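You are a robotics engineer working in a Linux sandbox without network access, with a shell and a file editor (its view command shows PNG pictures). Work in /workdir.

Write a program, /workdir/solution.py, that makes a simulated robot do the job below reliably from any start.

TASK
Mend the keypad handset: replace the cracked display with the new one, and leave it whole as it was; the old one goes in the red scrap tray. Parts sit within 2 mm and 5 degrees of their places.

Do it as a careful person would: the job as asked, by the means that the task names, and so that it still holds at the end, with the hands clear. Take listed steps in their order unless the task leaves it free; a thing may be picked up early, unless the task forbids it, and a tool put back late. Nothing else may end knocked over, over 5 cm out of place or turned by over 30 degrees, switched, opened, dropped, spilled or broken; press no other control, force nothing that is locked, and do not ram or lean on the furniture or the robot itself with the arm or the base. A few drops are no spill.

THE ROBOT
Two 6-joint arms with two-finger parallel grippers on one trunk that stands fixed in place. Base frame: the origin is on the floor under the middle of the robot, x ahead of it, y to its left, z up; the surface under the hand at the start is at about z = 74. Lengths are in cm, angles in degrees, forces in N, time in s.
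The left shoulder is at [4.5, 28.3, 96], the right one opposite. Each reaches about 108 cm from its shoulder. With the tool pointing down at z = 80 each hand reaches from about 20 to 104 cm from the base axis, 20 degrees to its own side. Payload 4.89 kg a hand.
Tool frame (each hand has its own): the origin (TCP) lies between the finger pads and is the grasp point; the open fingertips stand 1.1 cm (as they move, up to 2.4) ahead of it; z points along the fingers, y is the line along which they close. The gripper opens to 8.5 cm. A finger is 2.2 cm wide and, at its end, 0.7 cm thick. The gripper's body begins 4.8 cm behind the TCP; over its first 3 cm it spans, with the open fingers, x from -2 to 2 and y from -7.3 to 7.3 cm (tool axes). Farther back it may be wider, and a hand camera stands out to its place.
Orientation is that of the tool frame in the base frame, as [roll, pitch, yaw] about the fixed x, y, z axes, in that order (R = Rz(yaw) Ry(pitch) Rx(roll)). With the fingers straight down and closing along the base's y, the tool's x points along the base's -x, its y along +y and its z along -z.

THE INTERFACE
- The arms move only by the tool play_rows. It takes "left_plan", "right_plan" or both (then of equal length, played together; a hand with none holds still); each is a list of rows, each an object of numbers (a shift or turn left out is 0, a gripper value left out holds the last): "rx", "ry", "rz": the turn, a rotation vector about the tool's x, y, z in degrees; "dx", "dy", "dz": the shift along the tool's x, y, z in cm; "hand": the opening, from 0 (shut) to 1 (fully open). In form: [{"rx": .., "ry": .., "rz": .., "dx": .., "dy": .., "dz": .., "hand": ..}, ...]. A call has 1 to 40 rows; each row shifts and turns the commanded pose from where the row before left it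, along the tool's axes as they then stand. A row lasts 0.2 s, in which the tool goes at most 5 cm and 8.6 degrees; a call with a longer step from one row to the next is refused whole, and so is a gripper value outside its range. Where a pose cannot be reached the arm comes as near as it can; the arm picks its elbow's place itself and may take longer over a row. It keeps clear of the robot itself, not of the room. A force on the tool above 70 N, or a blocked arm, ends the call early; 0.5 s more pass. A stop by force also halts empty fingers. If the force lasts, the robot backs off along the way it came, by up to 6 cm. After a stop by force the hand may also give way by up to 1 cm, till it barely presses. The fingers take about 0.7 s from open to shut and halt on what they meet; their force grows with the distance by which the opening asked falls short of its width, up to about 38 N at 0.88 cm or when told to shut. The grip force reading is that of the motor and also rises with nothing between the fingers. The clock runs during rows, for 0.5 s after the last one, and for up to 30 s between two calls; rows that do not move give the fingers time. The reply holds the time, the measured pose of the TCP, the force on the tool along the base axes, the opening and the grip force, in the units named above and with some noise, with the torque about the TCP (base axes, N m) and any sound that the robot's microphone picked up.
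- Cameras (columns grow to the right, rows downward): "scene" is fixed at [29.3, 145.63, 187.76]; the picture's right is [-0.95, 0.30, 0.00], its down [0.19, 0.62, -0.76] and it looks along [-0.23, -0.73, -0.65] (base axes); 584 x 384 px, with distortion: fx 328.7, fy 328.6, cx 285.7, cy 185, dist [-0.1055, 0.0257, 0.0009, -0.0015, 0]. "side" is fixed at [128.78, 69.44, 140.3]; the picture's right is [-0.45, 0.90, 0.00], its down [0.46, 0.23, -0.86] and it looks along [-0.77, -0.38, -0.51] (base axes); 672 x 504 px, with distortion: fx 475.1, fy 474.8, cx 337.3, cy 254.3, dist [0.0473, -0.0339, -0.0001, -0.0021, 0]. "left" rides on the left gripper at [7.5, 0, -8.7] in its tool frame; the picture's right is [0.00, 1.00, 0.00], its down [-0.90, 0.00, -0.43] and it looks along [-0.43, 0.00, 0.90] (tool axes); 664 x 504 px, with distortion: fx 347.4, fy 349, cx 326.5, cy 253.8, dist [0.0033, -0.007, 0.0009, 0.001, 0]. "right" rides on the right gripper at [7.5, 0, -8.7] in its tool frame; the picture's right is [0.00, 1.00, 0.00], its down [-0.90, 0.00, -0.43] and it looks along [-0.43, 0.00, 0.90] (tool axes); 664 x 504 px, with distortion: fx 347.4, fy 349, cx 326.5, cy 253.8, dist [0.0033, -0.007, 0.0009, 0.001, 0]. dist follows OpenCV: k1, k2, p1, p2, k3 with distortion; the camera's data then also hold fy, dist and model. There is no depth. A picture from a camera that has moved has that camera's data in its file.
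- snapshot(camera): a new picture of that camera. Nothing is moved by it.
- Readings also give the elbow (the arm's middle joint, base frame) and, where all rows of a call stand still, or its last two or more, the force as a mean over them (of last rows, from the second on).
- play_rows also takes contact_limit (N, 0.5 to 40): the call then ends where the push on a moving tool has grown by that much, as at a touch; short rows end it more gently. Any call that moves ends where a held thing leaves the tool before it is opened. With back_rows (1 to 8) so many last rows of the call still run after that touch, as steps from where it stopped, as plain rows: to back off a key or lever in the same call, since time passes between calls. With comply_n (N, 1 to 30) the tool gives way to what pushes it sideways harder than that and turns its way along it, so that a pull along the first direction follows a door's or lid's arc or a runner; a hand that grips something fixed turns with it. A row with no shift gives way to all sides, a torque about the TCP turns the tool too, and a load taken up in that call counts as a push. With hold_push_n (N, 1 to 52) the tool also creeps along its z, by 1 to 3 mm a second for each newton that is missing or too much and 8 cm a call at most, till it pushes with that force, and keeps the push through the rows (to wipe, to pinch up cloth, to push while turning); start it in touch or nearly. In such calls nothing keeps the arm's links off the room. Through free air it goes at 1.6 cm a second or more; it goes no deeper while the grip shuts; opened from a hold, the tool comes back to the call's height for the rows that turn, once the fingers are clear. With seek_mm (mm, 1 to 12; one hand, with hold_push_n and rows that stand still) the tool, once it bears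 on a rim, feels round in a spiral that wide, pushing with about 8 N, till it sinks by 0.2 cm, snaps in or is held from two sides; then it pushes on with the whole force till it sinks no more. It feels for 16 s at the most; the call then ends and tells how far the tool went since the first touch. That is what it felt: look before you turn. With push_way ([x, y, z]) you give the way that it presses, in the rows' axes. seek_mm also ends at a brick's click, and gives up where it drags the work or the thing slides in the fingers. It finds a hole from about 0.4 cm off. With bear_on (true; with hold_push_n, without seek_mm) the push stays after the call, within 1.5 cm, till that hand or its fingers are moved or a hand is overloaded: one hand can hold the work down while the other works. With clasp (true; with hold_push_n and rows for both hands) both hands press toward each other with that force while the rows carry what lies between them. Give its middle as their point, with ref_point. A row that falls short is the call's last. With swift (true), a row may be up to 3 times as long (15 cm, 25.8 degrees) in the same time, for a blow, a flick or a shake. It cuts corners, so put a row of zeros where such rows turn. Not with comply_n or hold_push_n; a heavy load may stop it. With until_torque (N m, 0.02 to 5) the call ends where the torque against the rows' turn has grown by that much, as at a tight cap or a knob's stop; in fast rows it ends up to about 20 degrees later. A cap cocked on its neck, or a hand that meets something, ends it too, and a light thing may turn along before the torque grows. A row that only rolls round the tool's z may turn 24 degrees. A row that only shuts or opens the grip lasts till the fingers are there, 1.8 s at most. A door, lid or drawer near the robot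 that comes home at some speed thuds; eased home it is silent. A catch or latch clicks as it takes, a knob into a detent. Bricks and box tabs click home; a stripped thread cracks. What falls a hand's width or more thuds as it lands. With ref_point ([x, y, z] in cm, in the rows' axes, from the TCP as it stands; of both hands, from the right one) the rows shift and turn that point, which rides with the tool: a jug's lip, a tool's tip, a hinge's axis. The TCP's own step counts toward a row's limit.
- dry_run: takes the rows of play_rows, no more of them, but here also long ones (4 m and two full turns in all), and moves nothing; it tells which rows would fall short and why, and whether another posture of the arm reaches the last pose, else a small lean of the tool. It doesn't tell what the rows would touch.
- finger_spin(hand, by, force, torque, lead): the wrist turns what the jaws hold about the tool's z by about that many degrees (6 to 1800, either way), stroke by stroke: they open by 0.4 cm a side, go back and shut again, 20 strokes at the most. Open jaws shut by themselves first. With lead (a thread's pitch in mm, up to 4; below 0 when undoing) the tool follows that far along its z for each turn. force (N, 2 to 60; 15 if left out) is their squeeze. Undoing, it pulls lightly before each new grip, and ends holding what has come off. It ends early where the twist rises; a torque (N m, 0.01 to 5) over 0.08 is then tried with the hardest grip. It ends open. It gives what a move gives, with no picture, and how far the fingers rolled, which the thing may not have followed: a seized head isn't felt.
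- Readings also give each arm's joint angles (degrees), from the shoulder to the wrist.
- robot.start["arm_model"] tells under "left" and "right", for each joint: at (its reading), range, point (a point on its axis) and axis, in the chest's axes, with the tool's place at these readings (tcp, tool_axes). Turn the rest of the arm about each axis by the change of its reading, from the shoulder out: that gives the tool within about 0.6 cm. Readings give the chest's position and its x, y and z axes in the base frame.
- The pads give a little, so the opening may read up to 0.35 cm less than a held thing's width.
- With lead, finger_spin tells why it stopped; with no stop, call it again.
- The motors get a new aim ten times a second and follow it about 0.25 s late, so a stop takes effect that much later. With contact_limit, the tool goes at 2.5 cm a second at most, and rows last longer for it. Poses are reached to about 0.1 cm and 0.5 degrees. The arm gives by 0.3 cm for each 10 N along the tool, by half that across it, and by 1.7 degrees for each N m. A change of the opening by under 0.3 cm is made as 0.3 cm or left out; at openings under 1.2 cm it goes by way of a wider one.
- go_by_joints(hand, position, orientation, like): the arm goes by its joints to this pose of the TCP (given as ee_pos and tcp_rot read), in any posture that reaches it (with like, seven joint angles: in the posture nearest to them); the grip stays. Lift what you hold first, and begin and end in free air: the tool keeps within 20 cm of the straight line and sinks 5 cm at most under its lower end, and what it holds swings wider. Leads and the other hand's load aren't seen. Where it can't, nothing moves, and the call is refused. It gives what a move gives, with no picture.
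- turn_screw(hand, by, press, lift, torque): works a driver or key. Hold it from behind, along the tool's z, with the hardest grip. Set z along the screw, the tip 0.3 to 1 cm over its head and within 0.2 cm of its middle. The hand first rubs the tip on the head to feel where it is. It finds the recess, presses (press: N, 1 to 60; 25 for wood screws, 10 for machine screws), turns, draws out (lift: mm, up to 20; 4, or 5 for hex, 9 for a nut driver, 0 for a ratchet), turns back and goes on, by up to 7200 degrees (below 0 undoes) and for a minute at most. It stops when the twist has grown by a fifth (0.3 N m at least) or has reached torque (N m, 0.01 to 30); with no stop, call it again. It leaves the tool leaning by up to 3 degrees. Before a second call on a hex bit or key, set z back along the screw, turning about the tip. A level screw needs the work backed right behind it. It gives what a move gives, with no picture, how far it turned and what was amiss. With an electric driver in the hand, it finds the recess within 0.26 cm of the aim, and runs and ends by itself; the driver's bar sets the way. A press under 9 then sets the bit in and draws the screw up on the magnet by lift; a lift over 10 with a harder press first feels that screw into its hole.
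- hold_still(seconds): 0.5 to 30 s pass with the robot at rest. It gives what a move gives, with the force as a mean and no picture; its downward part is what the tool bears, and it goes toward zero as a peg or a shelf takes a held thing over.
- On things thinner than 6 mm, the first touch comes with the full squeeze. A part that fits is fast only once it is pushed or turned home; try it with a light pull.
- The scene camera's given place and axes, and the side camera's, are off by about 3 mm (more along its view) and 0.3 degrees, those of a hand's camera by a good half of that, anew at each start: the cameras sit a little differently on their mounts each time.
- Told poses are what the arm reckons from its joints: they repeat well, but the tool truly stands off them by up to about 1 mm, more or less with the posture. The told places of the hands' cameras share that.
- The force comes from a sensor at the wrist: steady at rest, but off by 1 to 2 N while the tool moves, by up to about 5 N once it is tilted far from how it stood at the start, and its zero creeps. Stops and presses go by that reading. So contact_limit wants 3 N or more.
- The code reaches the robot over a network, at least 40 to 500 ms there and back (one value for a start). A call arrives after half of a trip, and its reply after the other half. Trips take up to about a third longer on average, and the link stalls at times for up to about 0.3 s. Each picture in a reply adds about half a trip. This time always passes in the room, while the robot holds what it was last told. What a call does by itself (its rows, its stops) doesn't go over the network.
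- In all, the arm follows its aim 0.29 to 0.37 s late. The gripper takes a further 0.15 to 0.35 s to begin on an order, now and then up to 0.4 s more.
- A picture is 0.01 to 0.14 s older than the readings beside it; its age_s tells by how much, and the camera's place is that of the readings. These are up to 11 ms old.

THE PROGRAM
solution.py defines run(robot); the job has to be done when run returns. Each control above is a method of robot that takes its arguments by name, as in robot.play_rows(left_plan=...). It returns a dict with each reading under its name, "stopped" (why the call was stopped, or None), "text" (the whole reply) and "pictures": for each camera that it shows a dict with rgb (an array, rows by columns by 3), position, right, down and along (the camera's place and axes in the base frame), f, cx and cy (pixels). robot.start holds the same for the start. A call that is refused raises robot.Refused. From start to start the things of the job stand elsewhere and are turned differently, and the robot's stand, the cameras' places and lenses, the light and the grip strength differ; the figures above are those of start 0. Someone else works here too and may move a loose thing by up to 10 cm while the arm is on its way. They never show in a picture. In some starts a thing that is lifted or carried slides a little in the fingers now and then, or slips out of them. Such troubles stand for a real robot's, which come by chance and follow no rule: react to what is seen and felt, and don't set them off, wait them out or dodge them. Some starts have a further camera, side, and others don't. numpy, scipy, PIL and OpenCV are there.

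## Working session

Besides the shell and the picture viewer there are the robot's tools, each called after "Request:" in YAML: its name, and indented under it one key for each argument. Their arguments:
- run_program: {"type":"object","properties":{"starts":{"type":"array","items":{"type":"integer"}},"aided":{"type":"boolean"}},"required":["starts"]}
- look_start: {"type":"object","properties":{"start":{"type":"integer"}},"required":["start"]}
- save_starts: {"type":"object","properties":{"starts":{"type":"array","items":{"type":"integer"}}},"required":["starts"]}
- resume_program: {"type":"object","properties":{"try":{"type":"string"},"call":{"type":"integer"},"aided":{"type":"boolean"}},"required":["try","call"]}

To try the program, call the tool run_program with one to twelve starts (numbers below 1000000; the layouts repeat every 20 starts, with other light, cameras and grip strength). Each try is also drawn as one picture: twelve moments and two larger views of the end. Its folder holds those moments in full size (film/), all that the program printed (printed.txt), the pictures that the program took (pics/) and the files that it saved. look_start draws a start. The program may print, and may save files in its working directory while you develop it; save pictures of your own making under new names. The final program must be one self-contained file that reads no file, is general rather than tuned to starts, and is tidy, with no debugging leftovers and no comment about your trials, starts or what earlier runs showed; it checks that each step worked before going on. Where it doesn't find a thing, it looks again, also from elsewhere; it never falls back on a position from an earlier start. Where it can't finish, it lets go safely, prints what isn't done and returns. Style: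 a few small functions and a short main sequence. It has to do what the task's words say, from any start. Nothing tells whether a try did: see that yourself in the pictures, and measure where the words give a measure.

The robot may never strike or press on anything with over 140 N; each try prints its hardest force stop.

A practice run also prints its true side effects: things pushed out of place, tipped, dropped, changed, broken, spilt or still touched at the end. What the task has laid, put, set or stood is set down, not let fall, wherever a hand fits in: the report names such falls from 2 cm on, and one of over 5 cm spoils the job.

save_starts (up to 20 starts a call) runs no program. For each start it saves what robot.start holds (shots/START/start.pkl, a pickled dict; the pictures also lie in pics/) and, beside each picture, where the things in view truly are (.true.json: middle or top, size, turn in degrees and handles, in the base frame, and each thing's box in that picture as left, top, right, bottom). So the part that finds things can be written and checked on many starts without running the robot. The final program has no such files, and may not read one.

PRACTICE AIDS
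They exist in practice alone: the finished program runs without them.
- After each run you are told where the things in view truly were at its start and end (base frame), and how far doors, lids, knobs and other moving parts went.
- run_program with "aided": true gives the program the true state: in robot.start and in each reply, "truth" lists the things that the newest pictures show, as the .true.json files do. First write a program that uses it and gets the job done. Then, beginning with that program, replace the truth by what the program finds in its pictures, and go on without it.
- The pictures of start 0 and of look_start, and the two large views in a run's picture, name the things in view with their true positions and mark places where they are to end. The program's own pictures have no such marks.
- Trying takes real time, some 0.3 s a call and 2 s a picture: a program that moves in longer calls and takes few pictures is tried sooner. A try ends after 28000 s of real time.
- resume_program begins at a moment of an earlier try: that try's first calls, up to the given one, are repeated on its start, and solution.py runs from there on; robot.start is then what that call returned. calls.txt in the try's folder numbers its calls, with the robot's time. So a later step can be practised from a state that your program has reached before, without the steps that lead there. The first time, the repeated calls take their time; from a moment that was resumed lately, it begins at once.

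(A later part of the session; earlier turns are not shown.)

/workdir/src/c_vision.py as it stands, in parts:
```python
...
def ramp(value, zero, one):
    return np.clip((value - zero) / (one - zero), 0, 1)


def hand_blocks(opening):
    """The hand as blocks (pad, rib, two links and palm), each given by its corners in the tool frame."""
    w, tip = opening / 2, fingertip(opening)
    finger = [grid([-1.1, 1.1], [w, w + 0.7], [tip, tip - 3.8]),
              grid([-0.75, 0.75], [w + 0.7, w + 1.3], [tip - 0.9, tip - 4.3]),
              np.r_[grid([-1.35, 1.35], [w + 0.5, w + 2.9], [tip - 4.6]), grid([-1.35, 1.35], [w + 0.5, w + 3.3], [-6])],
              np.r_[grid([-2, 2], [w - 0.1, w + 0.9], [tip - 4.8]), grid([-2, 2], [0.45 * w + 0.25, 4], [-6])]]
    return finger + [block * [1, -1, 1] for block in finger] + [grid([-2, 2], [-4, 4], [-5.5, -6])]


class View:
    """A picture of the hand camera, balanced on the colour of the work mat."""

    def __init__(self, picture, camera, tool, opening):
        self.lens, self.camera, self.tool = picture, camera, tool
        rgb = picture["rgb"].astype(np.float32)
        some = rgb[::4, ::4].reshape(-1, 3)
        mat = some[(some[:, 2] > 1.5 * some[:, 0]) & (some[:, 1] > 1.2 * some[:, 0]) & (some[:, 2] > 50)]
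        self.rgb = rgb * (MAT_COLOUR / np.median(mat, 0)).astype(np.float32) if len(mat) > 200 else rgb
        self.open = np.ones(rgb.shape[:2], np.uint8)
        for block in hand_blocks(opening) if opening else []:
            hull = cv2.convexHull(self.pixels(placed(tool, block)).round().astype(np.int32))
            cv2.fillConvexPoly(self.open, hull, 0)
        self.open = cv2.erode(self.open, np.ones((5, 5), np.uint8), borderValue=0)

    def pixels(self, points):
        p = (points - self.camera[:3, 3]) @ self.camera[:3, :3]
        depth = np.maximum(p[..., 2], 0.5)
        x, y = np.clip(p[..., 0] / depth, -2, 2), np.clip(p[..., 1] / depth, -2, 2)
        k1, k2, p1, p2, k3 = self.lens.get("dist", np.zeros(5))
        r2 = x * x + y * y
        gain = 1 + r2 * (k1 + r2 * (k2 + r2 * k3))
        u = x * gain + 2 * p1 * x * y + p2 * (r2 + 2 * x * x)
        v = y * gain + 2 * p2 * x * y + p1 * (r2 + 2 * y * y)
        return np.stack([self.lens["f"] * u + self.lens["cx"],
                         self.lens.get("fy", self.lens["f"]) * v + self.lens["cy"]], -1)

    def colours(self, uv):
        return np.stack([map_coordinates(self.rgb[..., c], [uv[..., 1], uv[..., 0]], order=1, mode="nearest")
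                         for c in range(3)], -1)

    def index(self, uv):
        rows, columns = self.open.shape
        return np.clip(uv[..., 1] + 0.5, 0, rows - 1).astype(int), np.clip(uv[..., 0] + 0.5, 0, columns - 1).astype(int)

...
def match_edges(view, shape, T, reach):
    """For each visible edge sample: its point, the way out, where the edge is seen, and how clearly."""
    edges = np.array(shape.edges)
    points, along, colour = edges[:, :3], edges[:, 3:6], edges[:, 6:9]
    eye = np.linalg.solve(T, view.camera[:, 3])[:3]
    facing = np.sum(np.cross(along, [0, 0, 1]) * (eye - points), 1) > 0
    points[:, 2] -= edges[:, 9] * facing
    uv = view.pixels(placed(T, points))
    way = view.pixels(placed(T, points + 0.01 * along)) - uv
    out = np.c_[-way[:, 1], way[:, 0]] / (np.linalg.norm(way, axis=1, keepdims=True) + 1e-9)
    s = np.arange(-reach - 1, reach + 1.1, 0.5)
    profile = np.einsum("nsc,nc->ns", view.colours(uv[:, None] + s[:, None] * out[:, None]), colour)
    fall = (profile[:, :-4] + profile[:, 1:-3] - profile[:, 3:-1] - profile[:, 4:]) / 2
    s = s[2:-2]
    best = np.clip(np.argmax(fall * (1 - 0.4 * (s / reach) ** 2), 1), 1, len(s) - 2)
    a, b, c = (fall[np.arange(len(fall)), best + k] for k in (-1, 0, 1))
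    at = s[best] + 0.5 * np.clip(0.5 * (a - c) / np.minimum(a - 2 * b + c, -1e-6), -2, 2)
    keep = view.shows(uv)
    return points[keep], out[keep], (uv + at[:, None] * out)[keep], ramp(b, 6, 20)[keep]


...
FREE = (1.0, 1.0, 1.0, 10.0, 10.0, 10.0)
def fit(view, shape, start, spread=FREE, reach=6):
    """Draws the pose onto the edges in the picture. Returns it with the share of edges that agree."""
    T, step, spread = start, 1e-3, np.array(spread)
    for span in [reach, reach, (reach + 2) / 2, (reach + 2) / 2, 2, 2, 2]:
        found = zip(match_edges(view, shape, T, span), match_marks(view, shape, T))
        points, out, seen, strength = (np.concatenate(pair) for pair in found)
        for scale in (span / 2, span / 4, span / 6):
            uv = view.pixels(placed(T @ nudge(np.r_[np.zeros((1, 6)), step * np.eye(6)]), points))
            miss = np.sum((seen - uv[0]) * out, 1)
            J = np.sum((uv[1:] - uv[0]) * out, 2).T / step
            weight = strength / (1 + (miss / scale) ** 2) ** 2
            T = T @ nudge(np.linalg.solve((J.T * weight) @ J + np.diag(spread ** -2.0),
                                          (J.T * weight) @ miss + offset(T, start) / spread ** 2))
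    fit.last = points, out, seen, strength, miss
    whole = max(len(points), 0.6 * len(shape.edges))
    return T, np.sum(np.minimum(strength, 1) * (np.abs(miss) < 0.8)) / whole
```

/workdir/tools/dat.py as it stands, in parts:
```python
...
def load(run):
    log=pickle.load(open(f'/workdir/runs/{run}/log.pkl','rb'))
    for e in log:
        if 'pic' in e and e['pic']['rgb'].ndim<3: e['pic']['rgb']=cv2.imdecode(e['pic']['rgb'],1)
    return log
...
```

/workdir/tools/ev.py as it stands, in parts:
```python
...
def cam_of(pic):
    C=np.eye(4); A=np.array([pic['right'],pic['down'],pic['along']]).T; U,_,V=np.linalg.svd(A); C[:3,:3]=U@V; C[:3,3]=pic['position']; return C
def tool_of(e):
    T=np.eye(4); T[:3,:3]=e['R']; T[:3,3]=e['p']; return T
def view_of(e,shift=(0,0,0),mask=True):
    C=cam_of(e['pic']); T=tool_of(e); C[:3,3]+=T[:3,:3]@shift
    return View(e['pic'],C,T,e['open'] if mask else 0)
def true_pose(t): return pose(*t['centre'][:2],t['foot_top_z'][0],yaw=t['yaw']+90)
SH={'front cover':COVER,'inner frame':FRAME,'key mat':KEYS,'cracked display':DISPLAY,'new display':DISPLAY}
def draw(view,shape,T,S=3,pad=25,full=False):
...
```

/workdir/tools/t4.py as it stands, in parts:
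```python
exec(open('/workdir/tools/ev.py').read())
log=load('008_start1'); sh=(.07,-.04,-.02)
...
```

View /workdir/out/a.png

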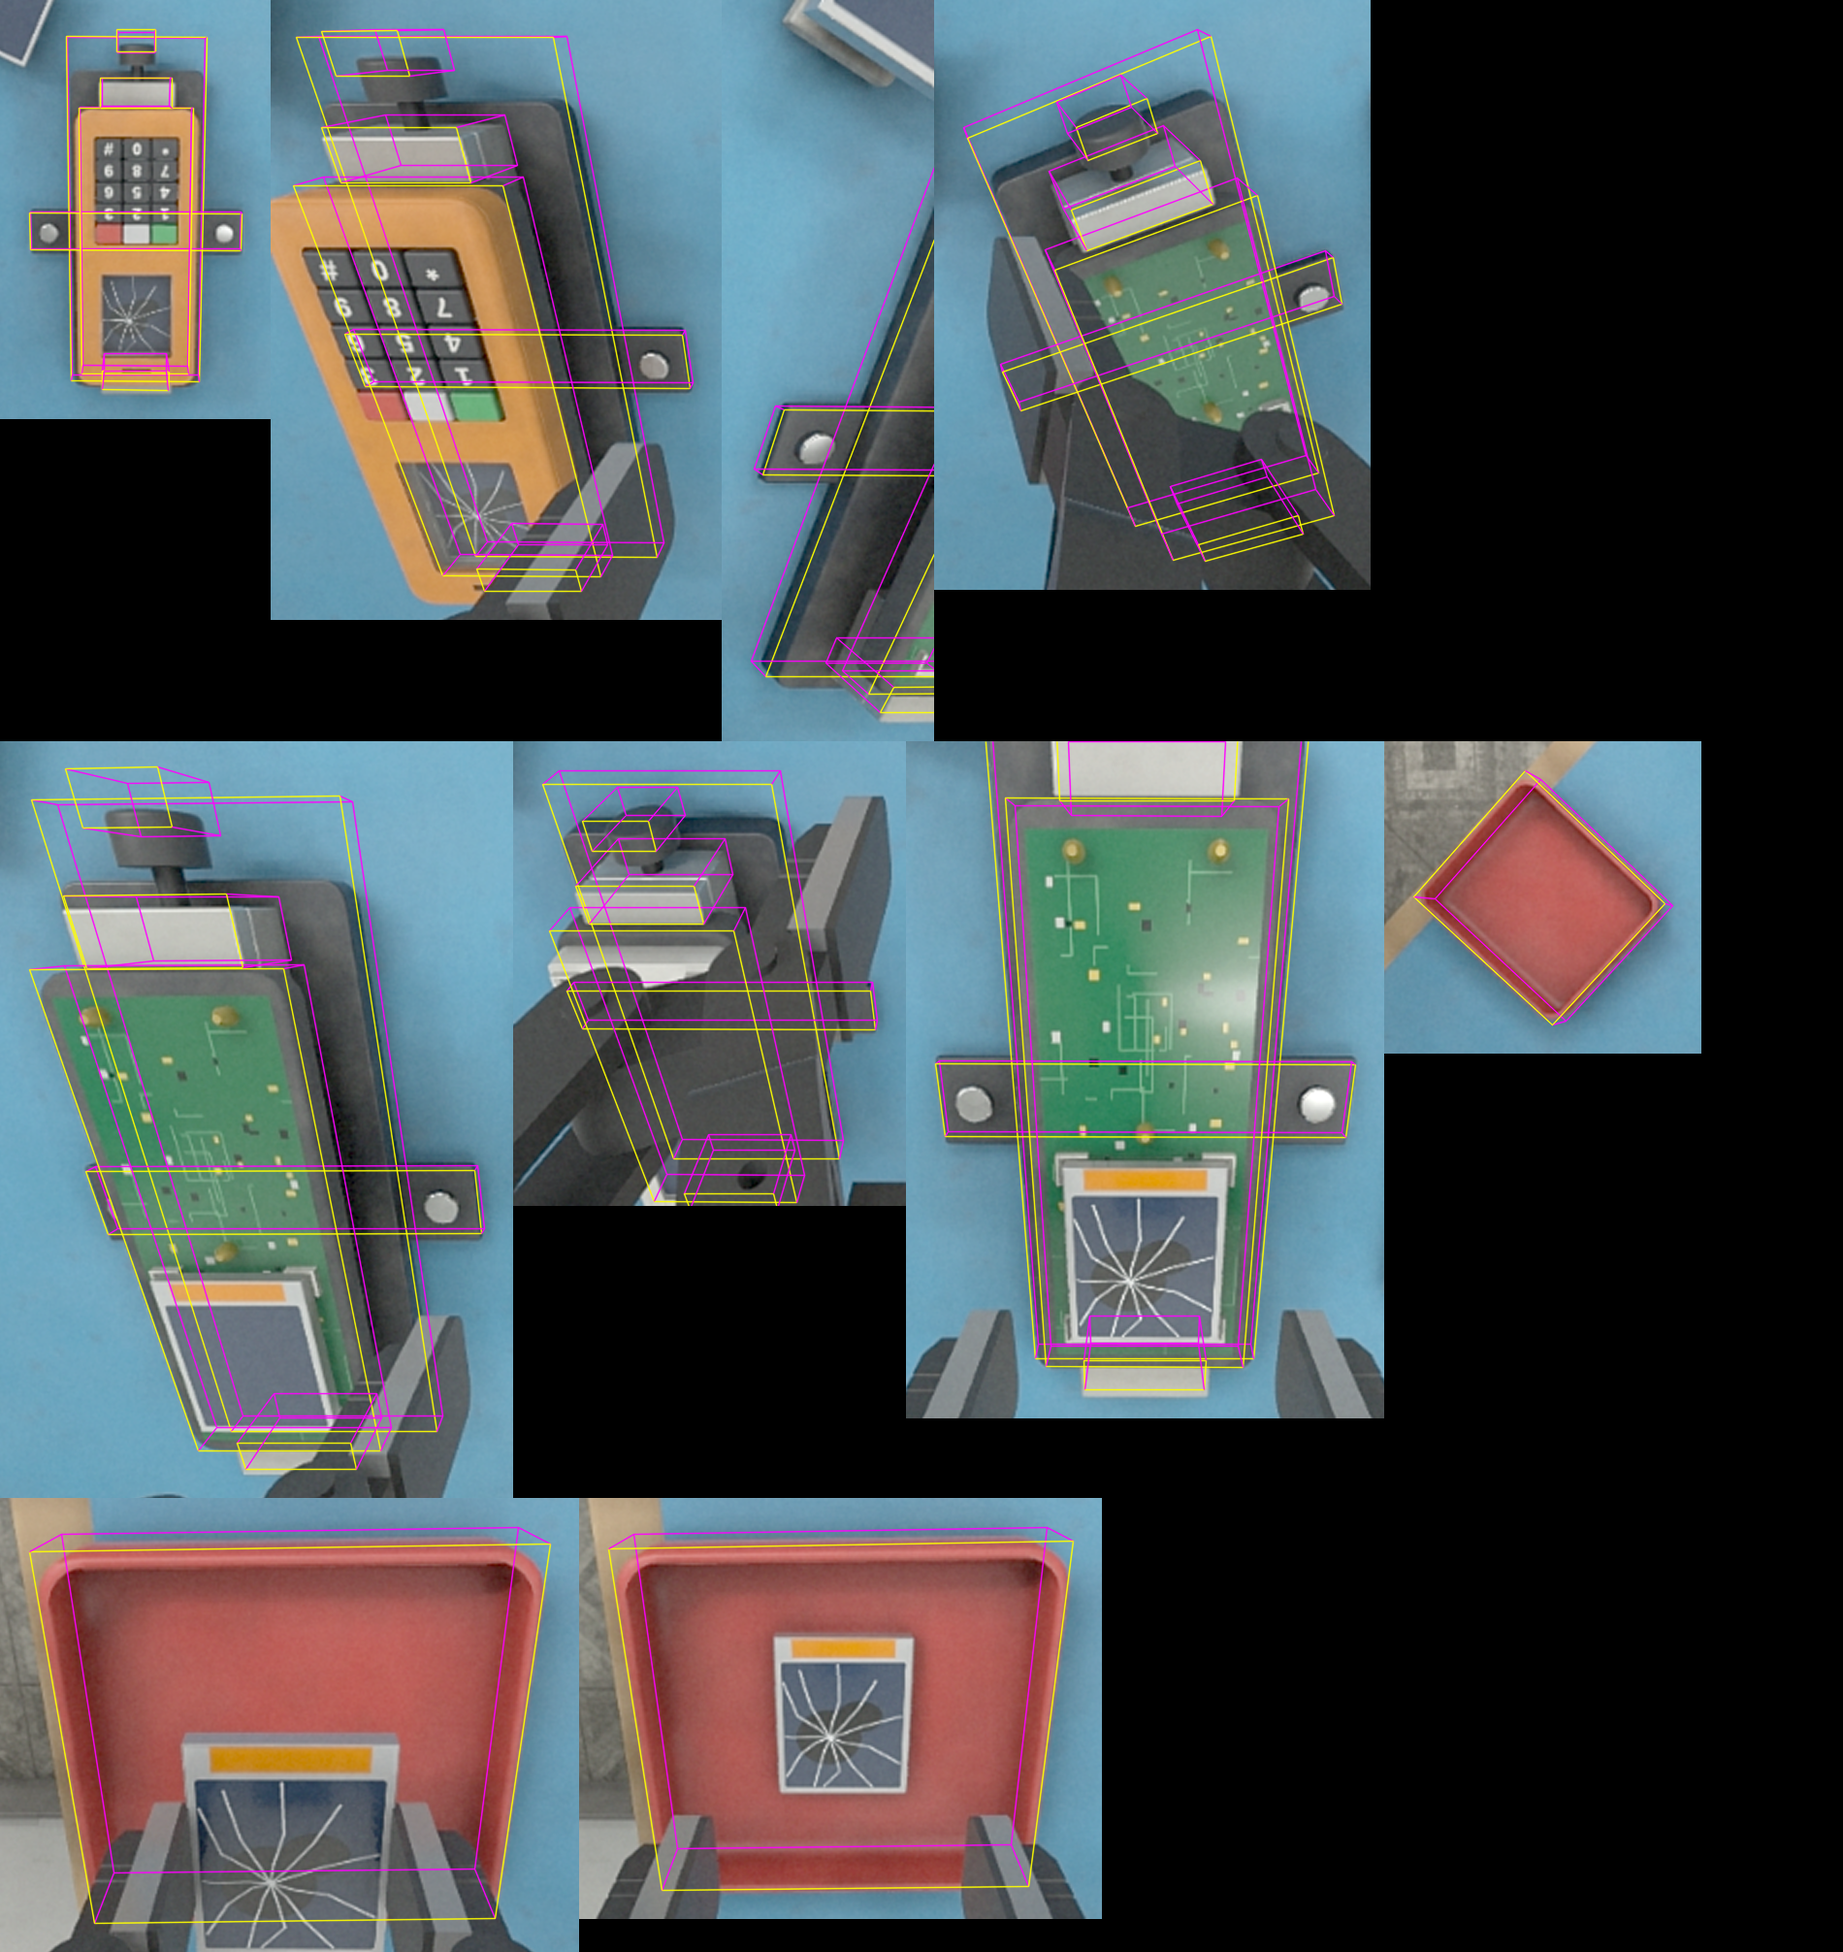

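```bash
cd /workdir; cat > src/a_geom.py <<'E'
"""Replaces the cracked display of the keypad handset.

The left hand does the work, guided by its own camera. Poses are 4x4 matrices in
centimetres. A part's frame has its origin in the middle of its underside, x from
the keypad towards the display and z up. The hand's frame has its origin at the
TCP, x away from the camera and z towards the wrist.
"""
from dataclasses import dataclass, field
from functools import cached_property
from itertools import product

import cv2
import numpy as np
from numpy.linalg import inv, norm
from scipy.ndimage import map_coordinates, maximum_filter1d
from scipy.spatial.transform import Rotation


# ------------------------------------------------------------------ poses

def pose(x=0.0, y=0.0, z=0.0, roll=0.0, pitch=0.0, yaw=0.0):
    T = np.eye(4)
    T[:3, :3] = Rotation.from_euler("xyz", [roll, pitch, yaw], degrees=True).as_matrix()
    T[:3, 3] = x, y, z
    return T


def numbers(T):
    """The arguments of pose() that give T."""
    return np.r_[T[:3, 3], Rotation.from_matrix(T[:3, :3]).as_euler("xyz", degrees=True)]


def nudge(steps):
    """Poses from shifts and rotation vectors in degrees."""
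    T = np.tile(np.eye(4), steps.shape[:-1] + (1, 1))
    T[..., :3, :3] = Rotation.from_rotvec(steps[..., 3:], degrees=True).as_matrix()
    T[..., :3, 3] = steps[..., :3]
    return T


def offset(A, B):
    """The shift and rotation vector that lead from A to B, in the axes of A."""
    D = inv(A) @ B
    return np.r_[D[:3, 3], Rotation.from_matrix(D[:3, :3]).as_rotvec(degrees=True)]


def near(A, B, cm, degrees):
    d = offset(A, B)
    return norm(d[:3]) <= cm and norm(d[3:]) <= degrees


def placed(T, points):
    return points @ np.swapaxes(T[..., :3, :3], -1, -2) + T[..., None, :3, 3]


def raised(T, cm):
    return pose(z=cm) @ T


def yaw_of(T):
    return np.degrees(np.arctan2(T[1, 0], T[0, 0]))


def tilt_of(T):
    return np.degrees(np.arccos(np.clip(T[2, 2], -1, 1)))


def level(T, z):
    return pose(*T[:2, 3], z, yaw=yaw_of(T))


def grid(xs, ys, zs):
    return np.stack(np.meshgrid(xs, ys, zs, indexing="ij"), -1).reshape(-1, 3).astype(float)


def spaced(low, high, step):
    return np.linspace(low, high, int(np.ceil(abs(high - low) / step)) + 1)

E
cat > src/b_models.py <<'E'

# ------------------------------------------------------------------ shapes

LIGHT, DARK = (0.33, 0.33, 0.33), (-0.33, -0.33, -0.33)
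ORANGE, RED, GREEN, NOT_BLUE = (0.7, 0, -0.7), (1, -0.5, -0.5), (-0.5, 1, -0.5), (0, 0, -1)


def edge(a, b, colour, wall=0.0, step=0.3):
    """Samples of an edge that has `colour` on its left and a wall of this height under it."""
    a, b = np.array(a, float), np.array(b, float)
    along = (b - a) / norm(b - a)
    return [[*(a + s * along), *along, *colour, wall] for s in spaced(0, norm(b - a), step)]


def outline(x0, x1, y0, y1, z, colour, wall=0.0, corner=0.15, step=0.3):
    """The sides of a rectangle: lower y, upper x, upper y, lower x."""
    c = corner
    ends = [((x0 + c, y0, z), (x1 - c, y0, z)), ((x1, y0 + c, z), (x1, y1 - c, z)),
            ((x1 - c, y1, z), (x0 + c, y1, z)), ((x0, y1 - c, z), (x0, y0 + c, z))]
    return [edge(a, b, colour, wall, step) for a, b in ends]


def window(*args, **options):
    """The same for an opening, where the colour lies outside."""
    return [np.array(side) * [1, 1, 1, -1, -1, -1, 1, 1, 1, 1] for side in outline(*args, **options)]


def patch(x0, x1, y0, y1, z, step=0.8):
    return grid(spaced(x0, x1, step), spaced(y0, y1, step), [z])


def ring(x, y, z):
    return np.vstack(outline(-x, x, -y, y, z, LIGHT, corner=0.5, step=1.1))[:, :3]


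@dataclass(eq=False)
class Shape:
    blocks: list                                 # x0, x1, y0, y1, z0, z1 of each solid block
    edges: list = field(default_factory=list)    # sides, as made by edge()
    areas: list = field(default_factory=list)    # tone, weight (below 0: not that tone), points
    grips: list = field(default_factory=list)    # width, turn, how far off centre, lowest and highest fingertip
    marks: list = field(default_factory=list)    # middles of small light marks
    twins: tuple = (0,)                          # turns after which it looks much the same

    @cached_property
    def skin(self):
        """Points on the top and bottom of all blocks."""
        return np.vstack([patch(*block[:4], z, 0.09) for block in self.blocks for z in block[4:]])


def fingertip(opening):
    """How far the fingertips stand below the TCP."""
    return 1.0 + 0.96 * (np.sqrt(5.715 ** 2 - (opening / 2 - 0.49) ** 2) - 4.3)


def hand_blocks(opening):
    """Corners of the pads, ribs, outer links, inner links and palm."""
    w, z = opening / 2, -fingertip(opening)
    finger = [np.r_[grid([-0.7, 0.7], [w, w + 0.7], [z]), grid([-1.1, 1.1], [w, w + 0.7], [z + 0.3, z + 3.8])],
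              grid([-0.75, 0.75], [w + 0.7, w + 1.3], [z + 0.9, z + 4.3]),
              np.r_[grid([-1.35, 1.35], [w + 0.5, w + 2.9], [z + 4.6]), grid([-1.35, 1.35], [w + 0.5, w + 3.3], [6])],
              np.r_[grid([-2, 2], [w - 0.1, w + 0.9], [z + 4.8]), grid([-2, 2], [0.45 * w + 0.25, 4], [6])]]
    return finger + [block * [1, -1, 1] for block in finger] + [grid([-2, 2], [-4, 4], [5.5, 6])]


def hand_points(opening):
    """Points on the undersides of the hand and its camera."""
    layers = [block[block[:, 2] == z] for block in hand_blocks(opening) for z in set(block[:, 2])]
    sheets = [patch(*np.ptp(c[:, :1], axis=0) * [-0.5, 0.5], c[:, 1].min(), c[:, 1].max(), c[0, 2],
                    0.25 if c[0, 2] < 0 else 1.0) for c in layers]
    return np.vstack(sheets + [patch(-10, -2, -3, 3, 7.0, 2.0)])


TIP = -fingertip(8.5)
PADS = Shape([], edges=[
    edge((1.1, 4.25, TIP + 0.8), (1.1, 4.25, TIP + 3.5), NOT_BLUE, step=0.1),
    edge((1.1, -4.25, TIP + 3.5), (1.1, -4.25, TIP + 0.8), NOT_BLUE, step=0.1),
    edge((-0.5, 4.25, TIP), (0.5, 4.25, TIP), NOT_BLUE, step=0.05),
    edge((0.5, -4.25, TIP), (-0.5, -4.25, TIP), NOT_BLUE, step=0.05),
    edge((-0.87, 4.85, TIP + 0.08), (-0.87, 4.4, TIP + 0.08), NOT_BLUE, step=0.05),
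    edge((-0.87, -4.4, TIP + 0.08), (-0.87, -4.85, TIP + 0.08), NOT_BLUE, step=0.05)])
COVER = Shape(
    [(-6.6, 6.6, -2.8, 2.8, 0, 1.25)],
    edges=outline(-6.57, 6.57, -2.79, 2.79, 1.25, ORANGE, wall=1.25, corner=1.0, step=0.4)
    + window(1.04, 5.2, -1.68, 1.68, 1.25, ORANGE, step=0.4)
    + window(-5.38, -0.38, -1.95, 1.95, 1.25, ORANGE)[3:],
    areas=[("orange", 1, patch(0, 0.7, -2, 2, 1.25)), ("orange", 3, ring(6.1, 2.35, 1.25)),
           ("orange", -1, np.r_[patch(-4.9, -1.2, -1.2, 1.2, 1.25, 1.3), patch(1.5, 4.6, -1, 1, 1.25, 1.3)]),
           ("orange", -1, ring(7.3, 3.5, 1.0))],
    grips=[(5.6, 0, 5.0, 0.35, 0.9)], twins=(0, 180))
FRAME = Shape(
    [(-6.05, 6.1, -2.45, 2.45, 0, 0.8)],
    edges=outline(-6.0, 6.085, -2.46, 2.46, 0.73, LIGHT, wall=0.73, corner=0.4, step=0.4)
    + [window(1.23, 5.05, -1.64, 1.64, 0.74, LIGHT)[side] for side in (0, 2, 3)],
    areas=[("white", 1, patch(-4.3, -1.3, -0.65, 0.65, 0.73, 1.4)), ("white", 3, ring(5.7, 2.05, 0.73)),
           ("white", -1, patch(1.7, 4.5, -1.1, 1.1, 0.73, 1.1)), ("white", -1, ring(6.7, 3.1, 0.6))],
    grips=[(4.9, 0, 5.0, 0.25, 0.5)])
KEYS = Shape(
    [(-2.7, 2.7, -2.1, 2.1, 0, 0.2), (-2.45, 2.45, -1.88, 1.88, 0.2, 0.7)],
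    edges=outline(1.52, 2.435, -1.867, -0.69, 0.71, RED, step=0.15)
    + outline(1.52, 2.435, 0.69, 1.867, 0.71, GREEN, step=0.15),
    marks=[(x, y, 0.71) for x, y in [
        (-1.93, -1.27), (-1.93, 0.02), (-1.81, 1.31), (-0.93, -1.28), (-0.93, 0.01), (-0.87, 1.3),
        (0.06, -1.27), (0.07, 0.02), (0.06, 1.28), (1.06, -1.29), (1.05, 0.01), (1.03, 1.3)]],
    areas=[(tone, 1, patch(1.7, 2.3, y - 0.4, y + 0.4, 0.71, 0.4))
           for tone, y in (("green", 1.27), ("white", 0), ("red", -1.27))]
    + [("dark", 1.5, grid([-2.4, -1.45, -0.45, 0.55], [-1.75, -0.63, 0.63, 1.75], [0.71]))],
    grips=[(3.76, 0, 1.8, 0.3, 0.45), (4.9, 90, 1.2, 0.3, 0.45)])
DISPLAY = Shape(
    [(-2.4, 2.4, -1.9, 1.9, 0, 0.5)],
    edges=outline(-1.68, 2.205, -1.713, 1.713, 0.54, DARK, step=0.2)
    + outline(-2.34, -1.83, -1.415, 1.415, 0.54, ORANGE, corner=0.12, step=0.15),
    areas=[("orange", 2, patch(-2.2, -1.97, -1.25, 1.25, 0.54, 0.4)), ("dark", 1.5, patch(-1.4, 1.9, -1.4, 1.4, 0.54, 1.1)),
           ("white", 1, ring(2.31, 1.81, 0.54)), ("orange", -1, ring(2.9, 2.0, 0.54))],
    grips=[(3.8, 0, 1.8, 0.12, 0.3), (4.8, 90, 1.2, 0.12, 0.3)])
TRAY = Shape(
    [(-5, 5, -5.5, 5.5, 0, 0.4), (-5, -4.5, -5.5, 5.5, 0, 2.2), (4.5, 5, -5.5, 5.5, 0, 2.2),
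     (-5, 5, -5.5, -5, 0, 2.2), (-5, 5, 5, 5.5, 0, 2.2)],
    edges=outline(-4.95, 4.95, -5.45, 5.45, 2.15, RED, wall=1.0, corner=1.2, step=0.5),
    areas=[("red", 1, patch(-2, 2, -2, 2, 0.4, 2)), ("red", 2, ring(4.4, 4.9, 2.0)), ("red", -2, ring(5.6, 6.1, 2.0))],
    twins=(0, 90))
REST = Shape([(-2.2, 2.2, -1.5, 1.5, -1.4, 0)])
HOLDER = Shape(
    [(-6.6, 6.6, -2.7, 2.7, -1, 0), (-7.9, 7.9, -1.7, 1.7, -2.6, -0.3), (-9.7, -7.9, -1, 1, -2.6, -0.5),
     (-8.4, 8.4, -3.5, 3.5, -3.4, -2.6), (-1.1, 1.1, -5.6, 5.6, -3.4, -2.8)]
    + [(x - 0.15, x + 0.15, y - 0.15, y + 0.15, 0, 0.5) for x, y in ((-5.5, -1.45), (-5.5, 1.45), (-0.3, 0))]
    + [(x, x + 0.8, y, y + 0.8, 0, 0.3) for x in (0.35, 4.85) for y in (-2.15, 1.35)])
HOLDER_HEIGHT = 3.4

E
python - <<'E'
s=open('/workdir/src/c_vision.py').read()
a=s.index('def hand_blocks'); b=s.index('class View')
s=s[:a]+s[b:]
s=s.replace('''    def __init__(self, picture, camera, tool, opening):
        self.lens, self.camera, self.tool = picture, camera, tool''','''    def __init__(self, picture, camera, hand, opening):
        self.lens, self.camera, self.hand = picture, camera, hand''').replace('placed(tool, block)','placed(hand, block)')
s=s.replace('''    def pixels(self, points):''','''    @cached_property
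    def tones(self):
        """How much each pixel is of each tone, from 0 to 1; what the hand hides counts little."""
        r, g, b = np.moveaxis(cv2.GaussianBlur(self.rgb, (0, 0), 0.7) + 3, -1, 0)
        most, least = np.maximum(np.maximum(r, g), b), np.minimum(np.minimum(r, g), b)
        tones = {"orange": ramp(g / r, 0.38, 0.46) * ramp(g / r, 0.8, 0.72) * ramp(b / g, 0.9, 0.75) * ramp(r, 45, 70),
                 "red": ramp(g / r, 0.65, 0.5) * ramp(b / g, 0.6, 0.75) * ramp(r, 30, 45),
                 "green": ramp(g / np.maximum(r, b), 1.1, 1.35) * ramp(g, 55, 80),
                 "white": ramp(least, 70, 110) * ramp(least / most, 0.65, 0.8),
                 "dark": ramp(most, 125, 85) * ramp(least / most, 0.35, 0.5)}
        return {name: np.where(self.open, tone, 0.3) for name, tone in tones.items()}

    def pixels(self, points):''')
s=s.replace('edges = np.array(shape.edges)','edges = np.vstack(shape.edges)').replace('len(shape.edges))','len(np.vstack(shape.edges)))').replace('np.linalg.norm','norm')
s=s.replace("    fit.last = points, out, seen, strength, miss\n","")
s+='''
def likeness(view, shape, poses):
    """How well the colours in the picture suit the shape at each pose, from 0 to 1."""
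    total = 0
    for tone, weight, points in shape.areas:
        share = view.tones[tone][view.index(view.pixels(placed(poses, points)))].mean(-1)
        total = total + weight * share - min(weight, 0)
    return total / sum(abs(area[1]) for area in shape.areas)


def climb(view, shape, T, spread):
    """Moves a rough pose to where the colours suit best, by the cross-entropy method."""
    random = np.random.default_rng(0)
    mean, cover = np.zeros(6), np.diag(np.square(spread))
    for _ in range(12):
        steps = random.multivariate_normal(mean, cover, 200)
        best = steps[np.argsort(likeness(view, shape, T @ nudge(steps)))[-30:]]
        mean, cover = best.mean(0), 0.3 * cover + 0.7 * (best - mean).T @ (best - mean) / len(best)
    return T @ nudge(mean)


def rough_poses(view, shape, places, lean, count=4):
    """The likeliest poses with this lean that have the shape's first area at one of the places."""
    tone, _, points = shape.areas[0]
    places = places[view.tones[tone][view.index(view.pixels(places))] > 0.5]
    places = places[::len(places) // 2500 + 1]
    poses, scores = [], []
    for yaw in range(0, 360, 12):
        turned = np.tile(pose(0, 0, 0, *lean, yaw) @ pose(*-points.mean(0)), (len(places), 1, 1))
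        turned[:, :3, 3] += places
        poses.append(turned)
        scores.append(likeness(view, shape, turned))
    poses, scores = np.concatenate(poses), np.concatenate(scores)
    while count and np.any(scores > 0.6):
        best = poses[np.argmax(scores)]
        scores[(norm(poses[:, :2, 3] - best[:2, 3], axis=1) < 2.5) & (poses[:, :3, 0] @ best[:3, 0] > 0.7)] = 0
        count -= 1
        yield best


def settle(view, shape, rough, spread):
    """The best fit near a rough pose, with its quality."""
    rough = climb(view, shape, rough, np.array(spread) * [0.4, 0.4, 0.8, 1, 1, 0.6])
    T, agreed = max((fit(view, shape, rough @ pose(yaw=turn), spread) for turn in shape.twins), key=lambda f: f[1])
    return T, min(agreed, likeness(view, shape, T))


def cracks(view, T):
    """The share of a display's glass that thin light lines cover."""
    light = view.colours(view.pixels(placed(T, patch(-1.4, 1.9, -1.4, 1.4, 0.54, 0.05)))).mean(-1)
    light = light.reshape(len(spaced(-1.4, 1.9, 0.05)), -1).astype(np.float32)
    return np.mean(cv2.morphologyEx(light, cv2.MORPH_TOPHAT, np.ones((9, 9))) > 14)

'''
open('/workdir/src/c_vision.py','w').write(s)
s=open('/workdir/tools/ev.py').read()
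s=s.replace("T[:3,:3]=e['R']; T[:3,3]=e['p']; return T","T[:3,:3]=e['R']@np.diag([-1,1,-1]); T[:3,3]=e['p']; return T").replace("'new display':DISPLAY}","'new display':DISPLAY,'red scrap tray':TRAY}")
s+='''
def calib(log):
    v=view_of(log[2],mask=False); T,q=fit(v,PADS,v.hand,(.5,.5,.5,.001,.001,.001),reach=8); M=inv(T)@v.camera
    return M[:3,3]-np.mean([(inv(tool_of(e))@cam_of(e['pic']))[:3,3] for e in log],0)
'''
open('/workdir/tools/ev.py','w').write(s)
E
cat > tools/t5.py <<'E'
exec(open('/workdir/tools/ev.py').read())
import time,pickle
out=[]
for r in sys.argv[1:]:
    log=load(r); sh=calib(log); known={}
    for i,e in enumerate(log):
        known.update(e['truth'])
        kind=e['tag'].split()[0]
        if kind in('around','held','fingers'): continue
        v=view_of(e,sh); ph=known['phone body']['centre']
        places=grid(spaced(ph[0]-30,ph[0]+30,.35),spaced(ph[1]-30,ph[1]+30,.35),[74.9,76.7,78.5])
        for n,S in [('front cover',COVER),('inner frame',FRAME),('key mat',KEYS),('display',DISPLAY),('red scrap tray',TRAY)]:
            t0=time.time(); res=[]
            for T0 in rough_poses(v,S,places,(0,0)):
                T,q=settle(v,S,T0,FREE if S is not TRAY else (1,1,1,1,1,10))
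                names=[k for k in known if k.endswith(n)]
                d=[(norm(offset(true_pose(known[k]),T)[:3]),k) for k in names]; dd,k=min(d)
                res.append((q,dd,offset(true_pose(known[k]),T),k,cracks(v,T) if S is DISPLAY else 0,likeness(v,S,T),T))
            out.append((r,i,e['tag'],n,time.time()-t0,res,[k for k in e['truth'] if k.endswith(n)]))
pickle.dump(out,open(f'out/t5_{sys.argv[1]}.pkl','wb'))
E
cat > tools/t5s.py <<'E'
import pickle,glob,numpy as np
np.set_printoptions(precision=2,suppress=True,linewidth=170)
out=sum([pickle.load(open(f,'rb')) for f in glob.glob('out/t5_*.pkl')],[])
for n in ['front cover','inner frame','key mat','display','red scrap tray']:
    o=[x for x in out if x[3]==n]; print(n,'time',np.mean([x[4] for x in o]).round(2),np.max([x[4] for x in o]).round(2))
    bad=[(round(r[0],2),x[0][4:],x[1],round(r[1],1),round(r[2][5])) for x in o for r in x[5] if r[1]>1.2 or (abs(r[2][5])>10 and n!='red scrap tray')]
    print('  false',sorted(bad)[::-1][:7])
    must=[x for x in o if n in x[2] or x[2].startswith('survey') and n in('front cover','display','red scrap tray') or n=='red scrap tray' and x[2] in('carried cracked display','put cracked display')]
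    g=[(round(max([r[0] for r in x[5] if r[1]<1.2]+[0]),2),x[0][4:],x[1],x[2][:7]) for x in must]
    print('  true',len(g),sorted(g)[:8],'median',np.median([a[0] for a in g]))
for k in ['new display','cracked display']:
    c=sorted((round(r[4],3),x[2][:7]) for x in out for r in x[5] if r[3]==k and r[1]<1.2 and r[0]>.7); print(k,len(c),c[:6],c[-6:])
E
(python tools/t5.py 008_start1 008_start2 & python tools/t5.py 008_start3 008_start7; wait) 2>&1 | tail; python tools/t5s.py | sed 's/np.float64//g'
```

```text
front cover time 0.38 0.95
  false [((0.8), 'start3', 35, (1.2), 0), (np.float32(0.75), 'start3', 13, (1.8), -5), (np.float32(0.75), 'start1', 32, (1.3), -3), (np.float32(0.75), 'start1', 32, (1.2), -3), (np.float32(0.74), 'start2', 38, (1.2), -3), (np.float32(0.73), 'start3', 48, (1.5), -3), (np.float32(0.73), 'start3', 13, (1.3), -3)]
  true 32 [(0, 'start7', 6, 'carried'), ((0.93), 'start3', 1, 'survey2'), ((0.94), 'start3', 7, 'put fro'), ((0.95), 'start7', 7, 'put fro'), ((0.95), 'start7', 44, 'hover f'), ((0.96), 'start3', 50, 'hover f'), ((0.97), 'start1', 7, 'put fro'), ((0.98), 'start1', 3, 'hover f')] median 0.9950000047683716
inner frame time 0.4 0.8
  false [((0.72), 'start2', 29, (4.1), 0), ((0.71), 'start7', 33, (3.1), 0), ((0.71), 'start2', 33, (3.4), 0), ((0.7), 'start2', 27, (4.8), -180), ((0.69), 'start2', 18, (3.6), 0), ((0.69), 'start1', 7, (34.6), 175), ((0.69), 'start1', 6, (35.4), -179)]
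  true 28 [(0, 'start7', 22, 'carried'), ((0.8), 'start2', 13, 'hover i'), ((0.91), 'start7', 38, 'put inn'), ((0.92), 'start2', 17, 'put inn'), ((0.92), 'start3', 16, 'lost in'), (np.float32(0.93), 'start1', 31, 'carried'), (np.float32(0.93), 'start3', 38, 'carried'), (np.float32(0.94), 'start2', 37, 'carried')] median 0.9649999892711639
key mat time 0.1 0.32
  false [((0.83), 'start3', 0, (1.7), 0), ((0.28), 'start1', 8, (6.5), 4), ((0.27), 'start1', 37, (5.7), 3), ((0.25), 'start7', 42, (5.1), -4), ((0.25), 'start2', 11, (4.8), -3), ((0.24), 'start2', 29, (23.4), -5), ((0.22), 'start7', 42, (8.8), 128)]
  true 31 [(0, 'start2', 11, 'carried'), (0, 'start3', 43, 'lost ke'), (0, 'start7', 42, 'carried'), ((0.3), 'start1', 11, 'carried'), ((0.42), 'start3', 48, 'carried'), ((0.88), 'start7', 12, 'lost ke'), ((0.89), 'start1', 36, 'carried'), ((0.92), 'start7', 11, 'carried')] median 1.0
display time 0.27 0.49
  false [(np.float32(0.85), 'start1', 12, (3.5), 7), ((0.83), 'start7', 34, (3.0), 12), (np.float32(0.83), 'start2', 26, (1.2), -4), (np.float32(0.82), 'start3', 12, (5.2), 12), ((0.78), 'start7', 23, (1.4), -3), ((0.78), 'start3', 49, (1.6), 6), ((0.77), 'start3', 45, (2.0), 11)]
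  true 36 [((0.82), 'start1', 21, 'carried'), ((0.82), 'start2', 21, 'carried'), ((0.82), 'start3', 26, 'carried'), (np.float32(0.87), 'start7', 27, 'carried'), (np.float32(0.88), 'start1', 26, 'carried'), (np.float32(0.88), 'start3', 31, 'carried'), (np.float32(0.9), 'start2', 18, 'hover c'), (np.float32(0.9), 'start7', 24, 'hover c')] median 0.9399999976158142
red scrap tray time 0.3 0.81
  false [((0.87), 'start3', 1, (1.4), 1), ((0.85), 'start3', 1, (1.2), -179), ((0.84), 'start2', 0, (1.4), -2), (np.float32(0.82), 'start7', 19, (1.6), 90), (np.float32(0.82), 'start7', 19, (1.6), -90), (np.float32(0.82), 'start2', 1, (3.0), -90), (np.float32(0.81), 'start2', 18, (3.4), 89)]
  true 16 [(0, 'start1', 22, 'put cra'), (0, 'start2', 22, 'put cra'), (0, 'start3', 26, 'carried'), (0, 'start3', 27, 'put cra'), (0, 'start7', 28, 'put cra'), (np.float32(0.74), 'start7', 27, 'carried'), (np.float32(0.75), 'start2', 21, 'carried'), (np.float32(0.79), 'start1', 21, 'carried')] median 0.8050000071525574
new display 35 [((0.0), 'carried'), ((0.0), 'carried'), ((0.0), 'carried'), ((0.0), 'carried'), ((0.0), 'carried'), ((0.0), 'hover i')] [((0.0), 'survey'), ((0.0), 'survey2'), ((0.0), 'survey2'), ((0.0), 'survey2'), ((0.0), 'survey2'), ((0.023), 'lost ne')]
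cracked display 39 [((0.188), 'carried'), ((0.211), 'carried'), ((0.219), 'put key'), ((0.221), 'carried'), ((0.235), 'carried'), ((0.243), 'hover c')] [((0.337), 'hover n'), ((0.337), 'lost2 k'), ((0.337), 'put new'), ((0.342), 'hover n'), ((0.344), 'lost2 i'), ((0.362), 'lost2 n')]
```

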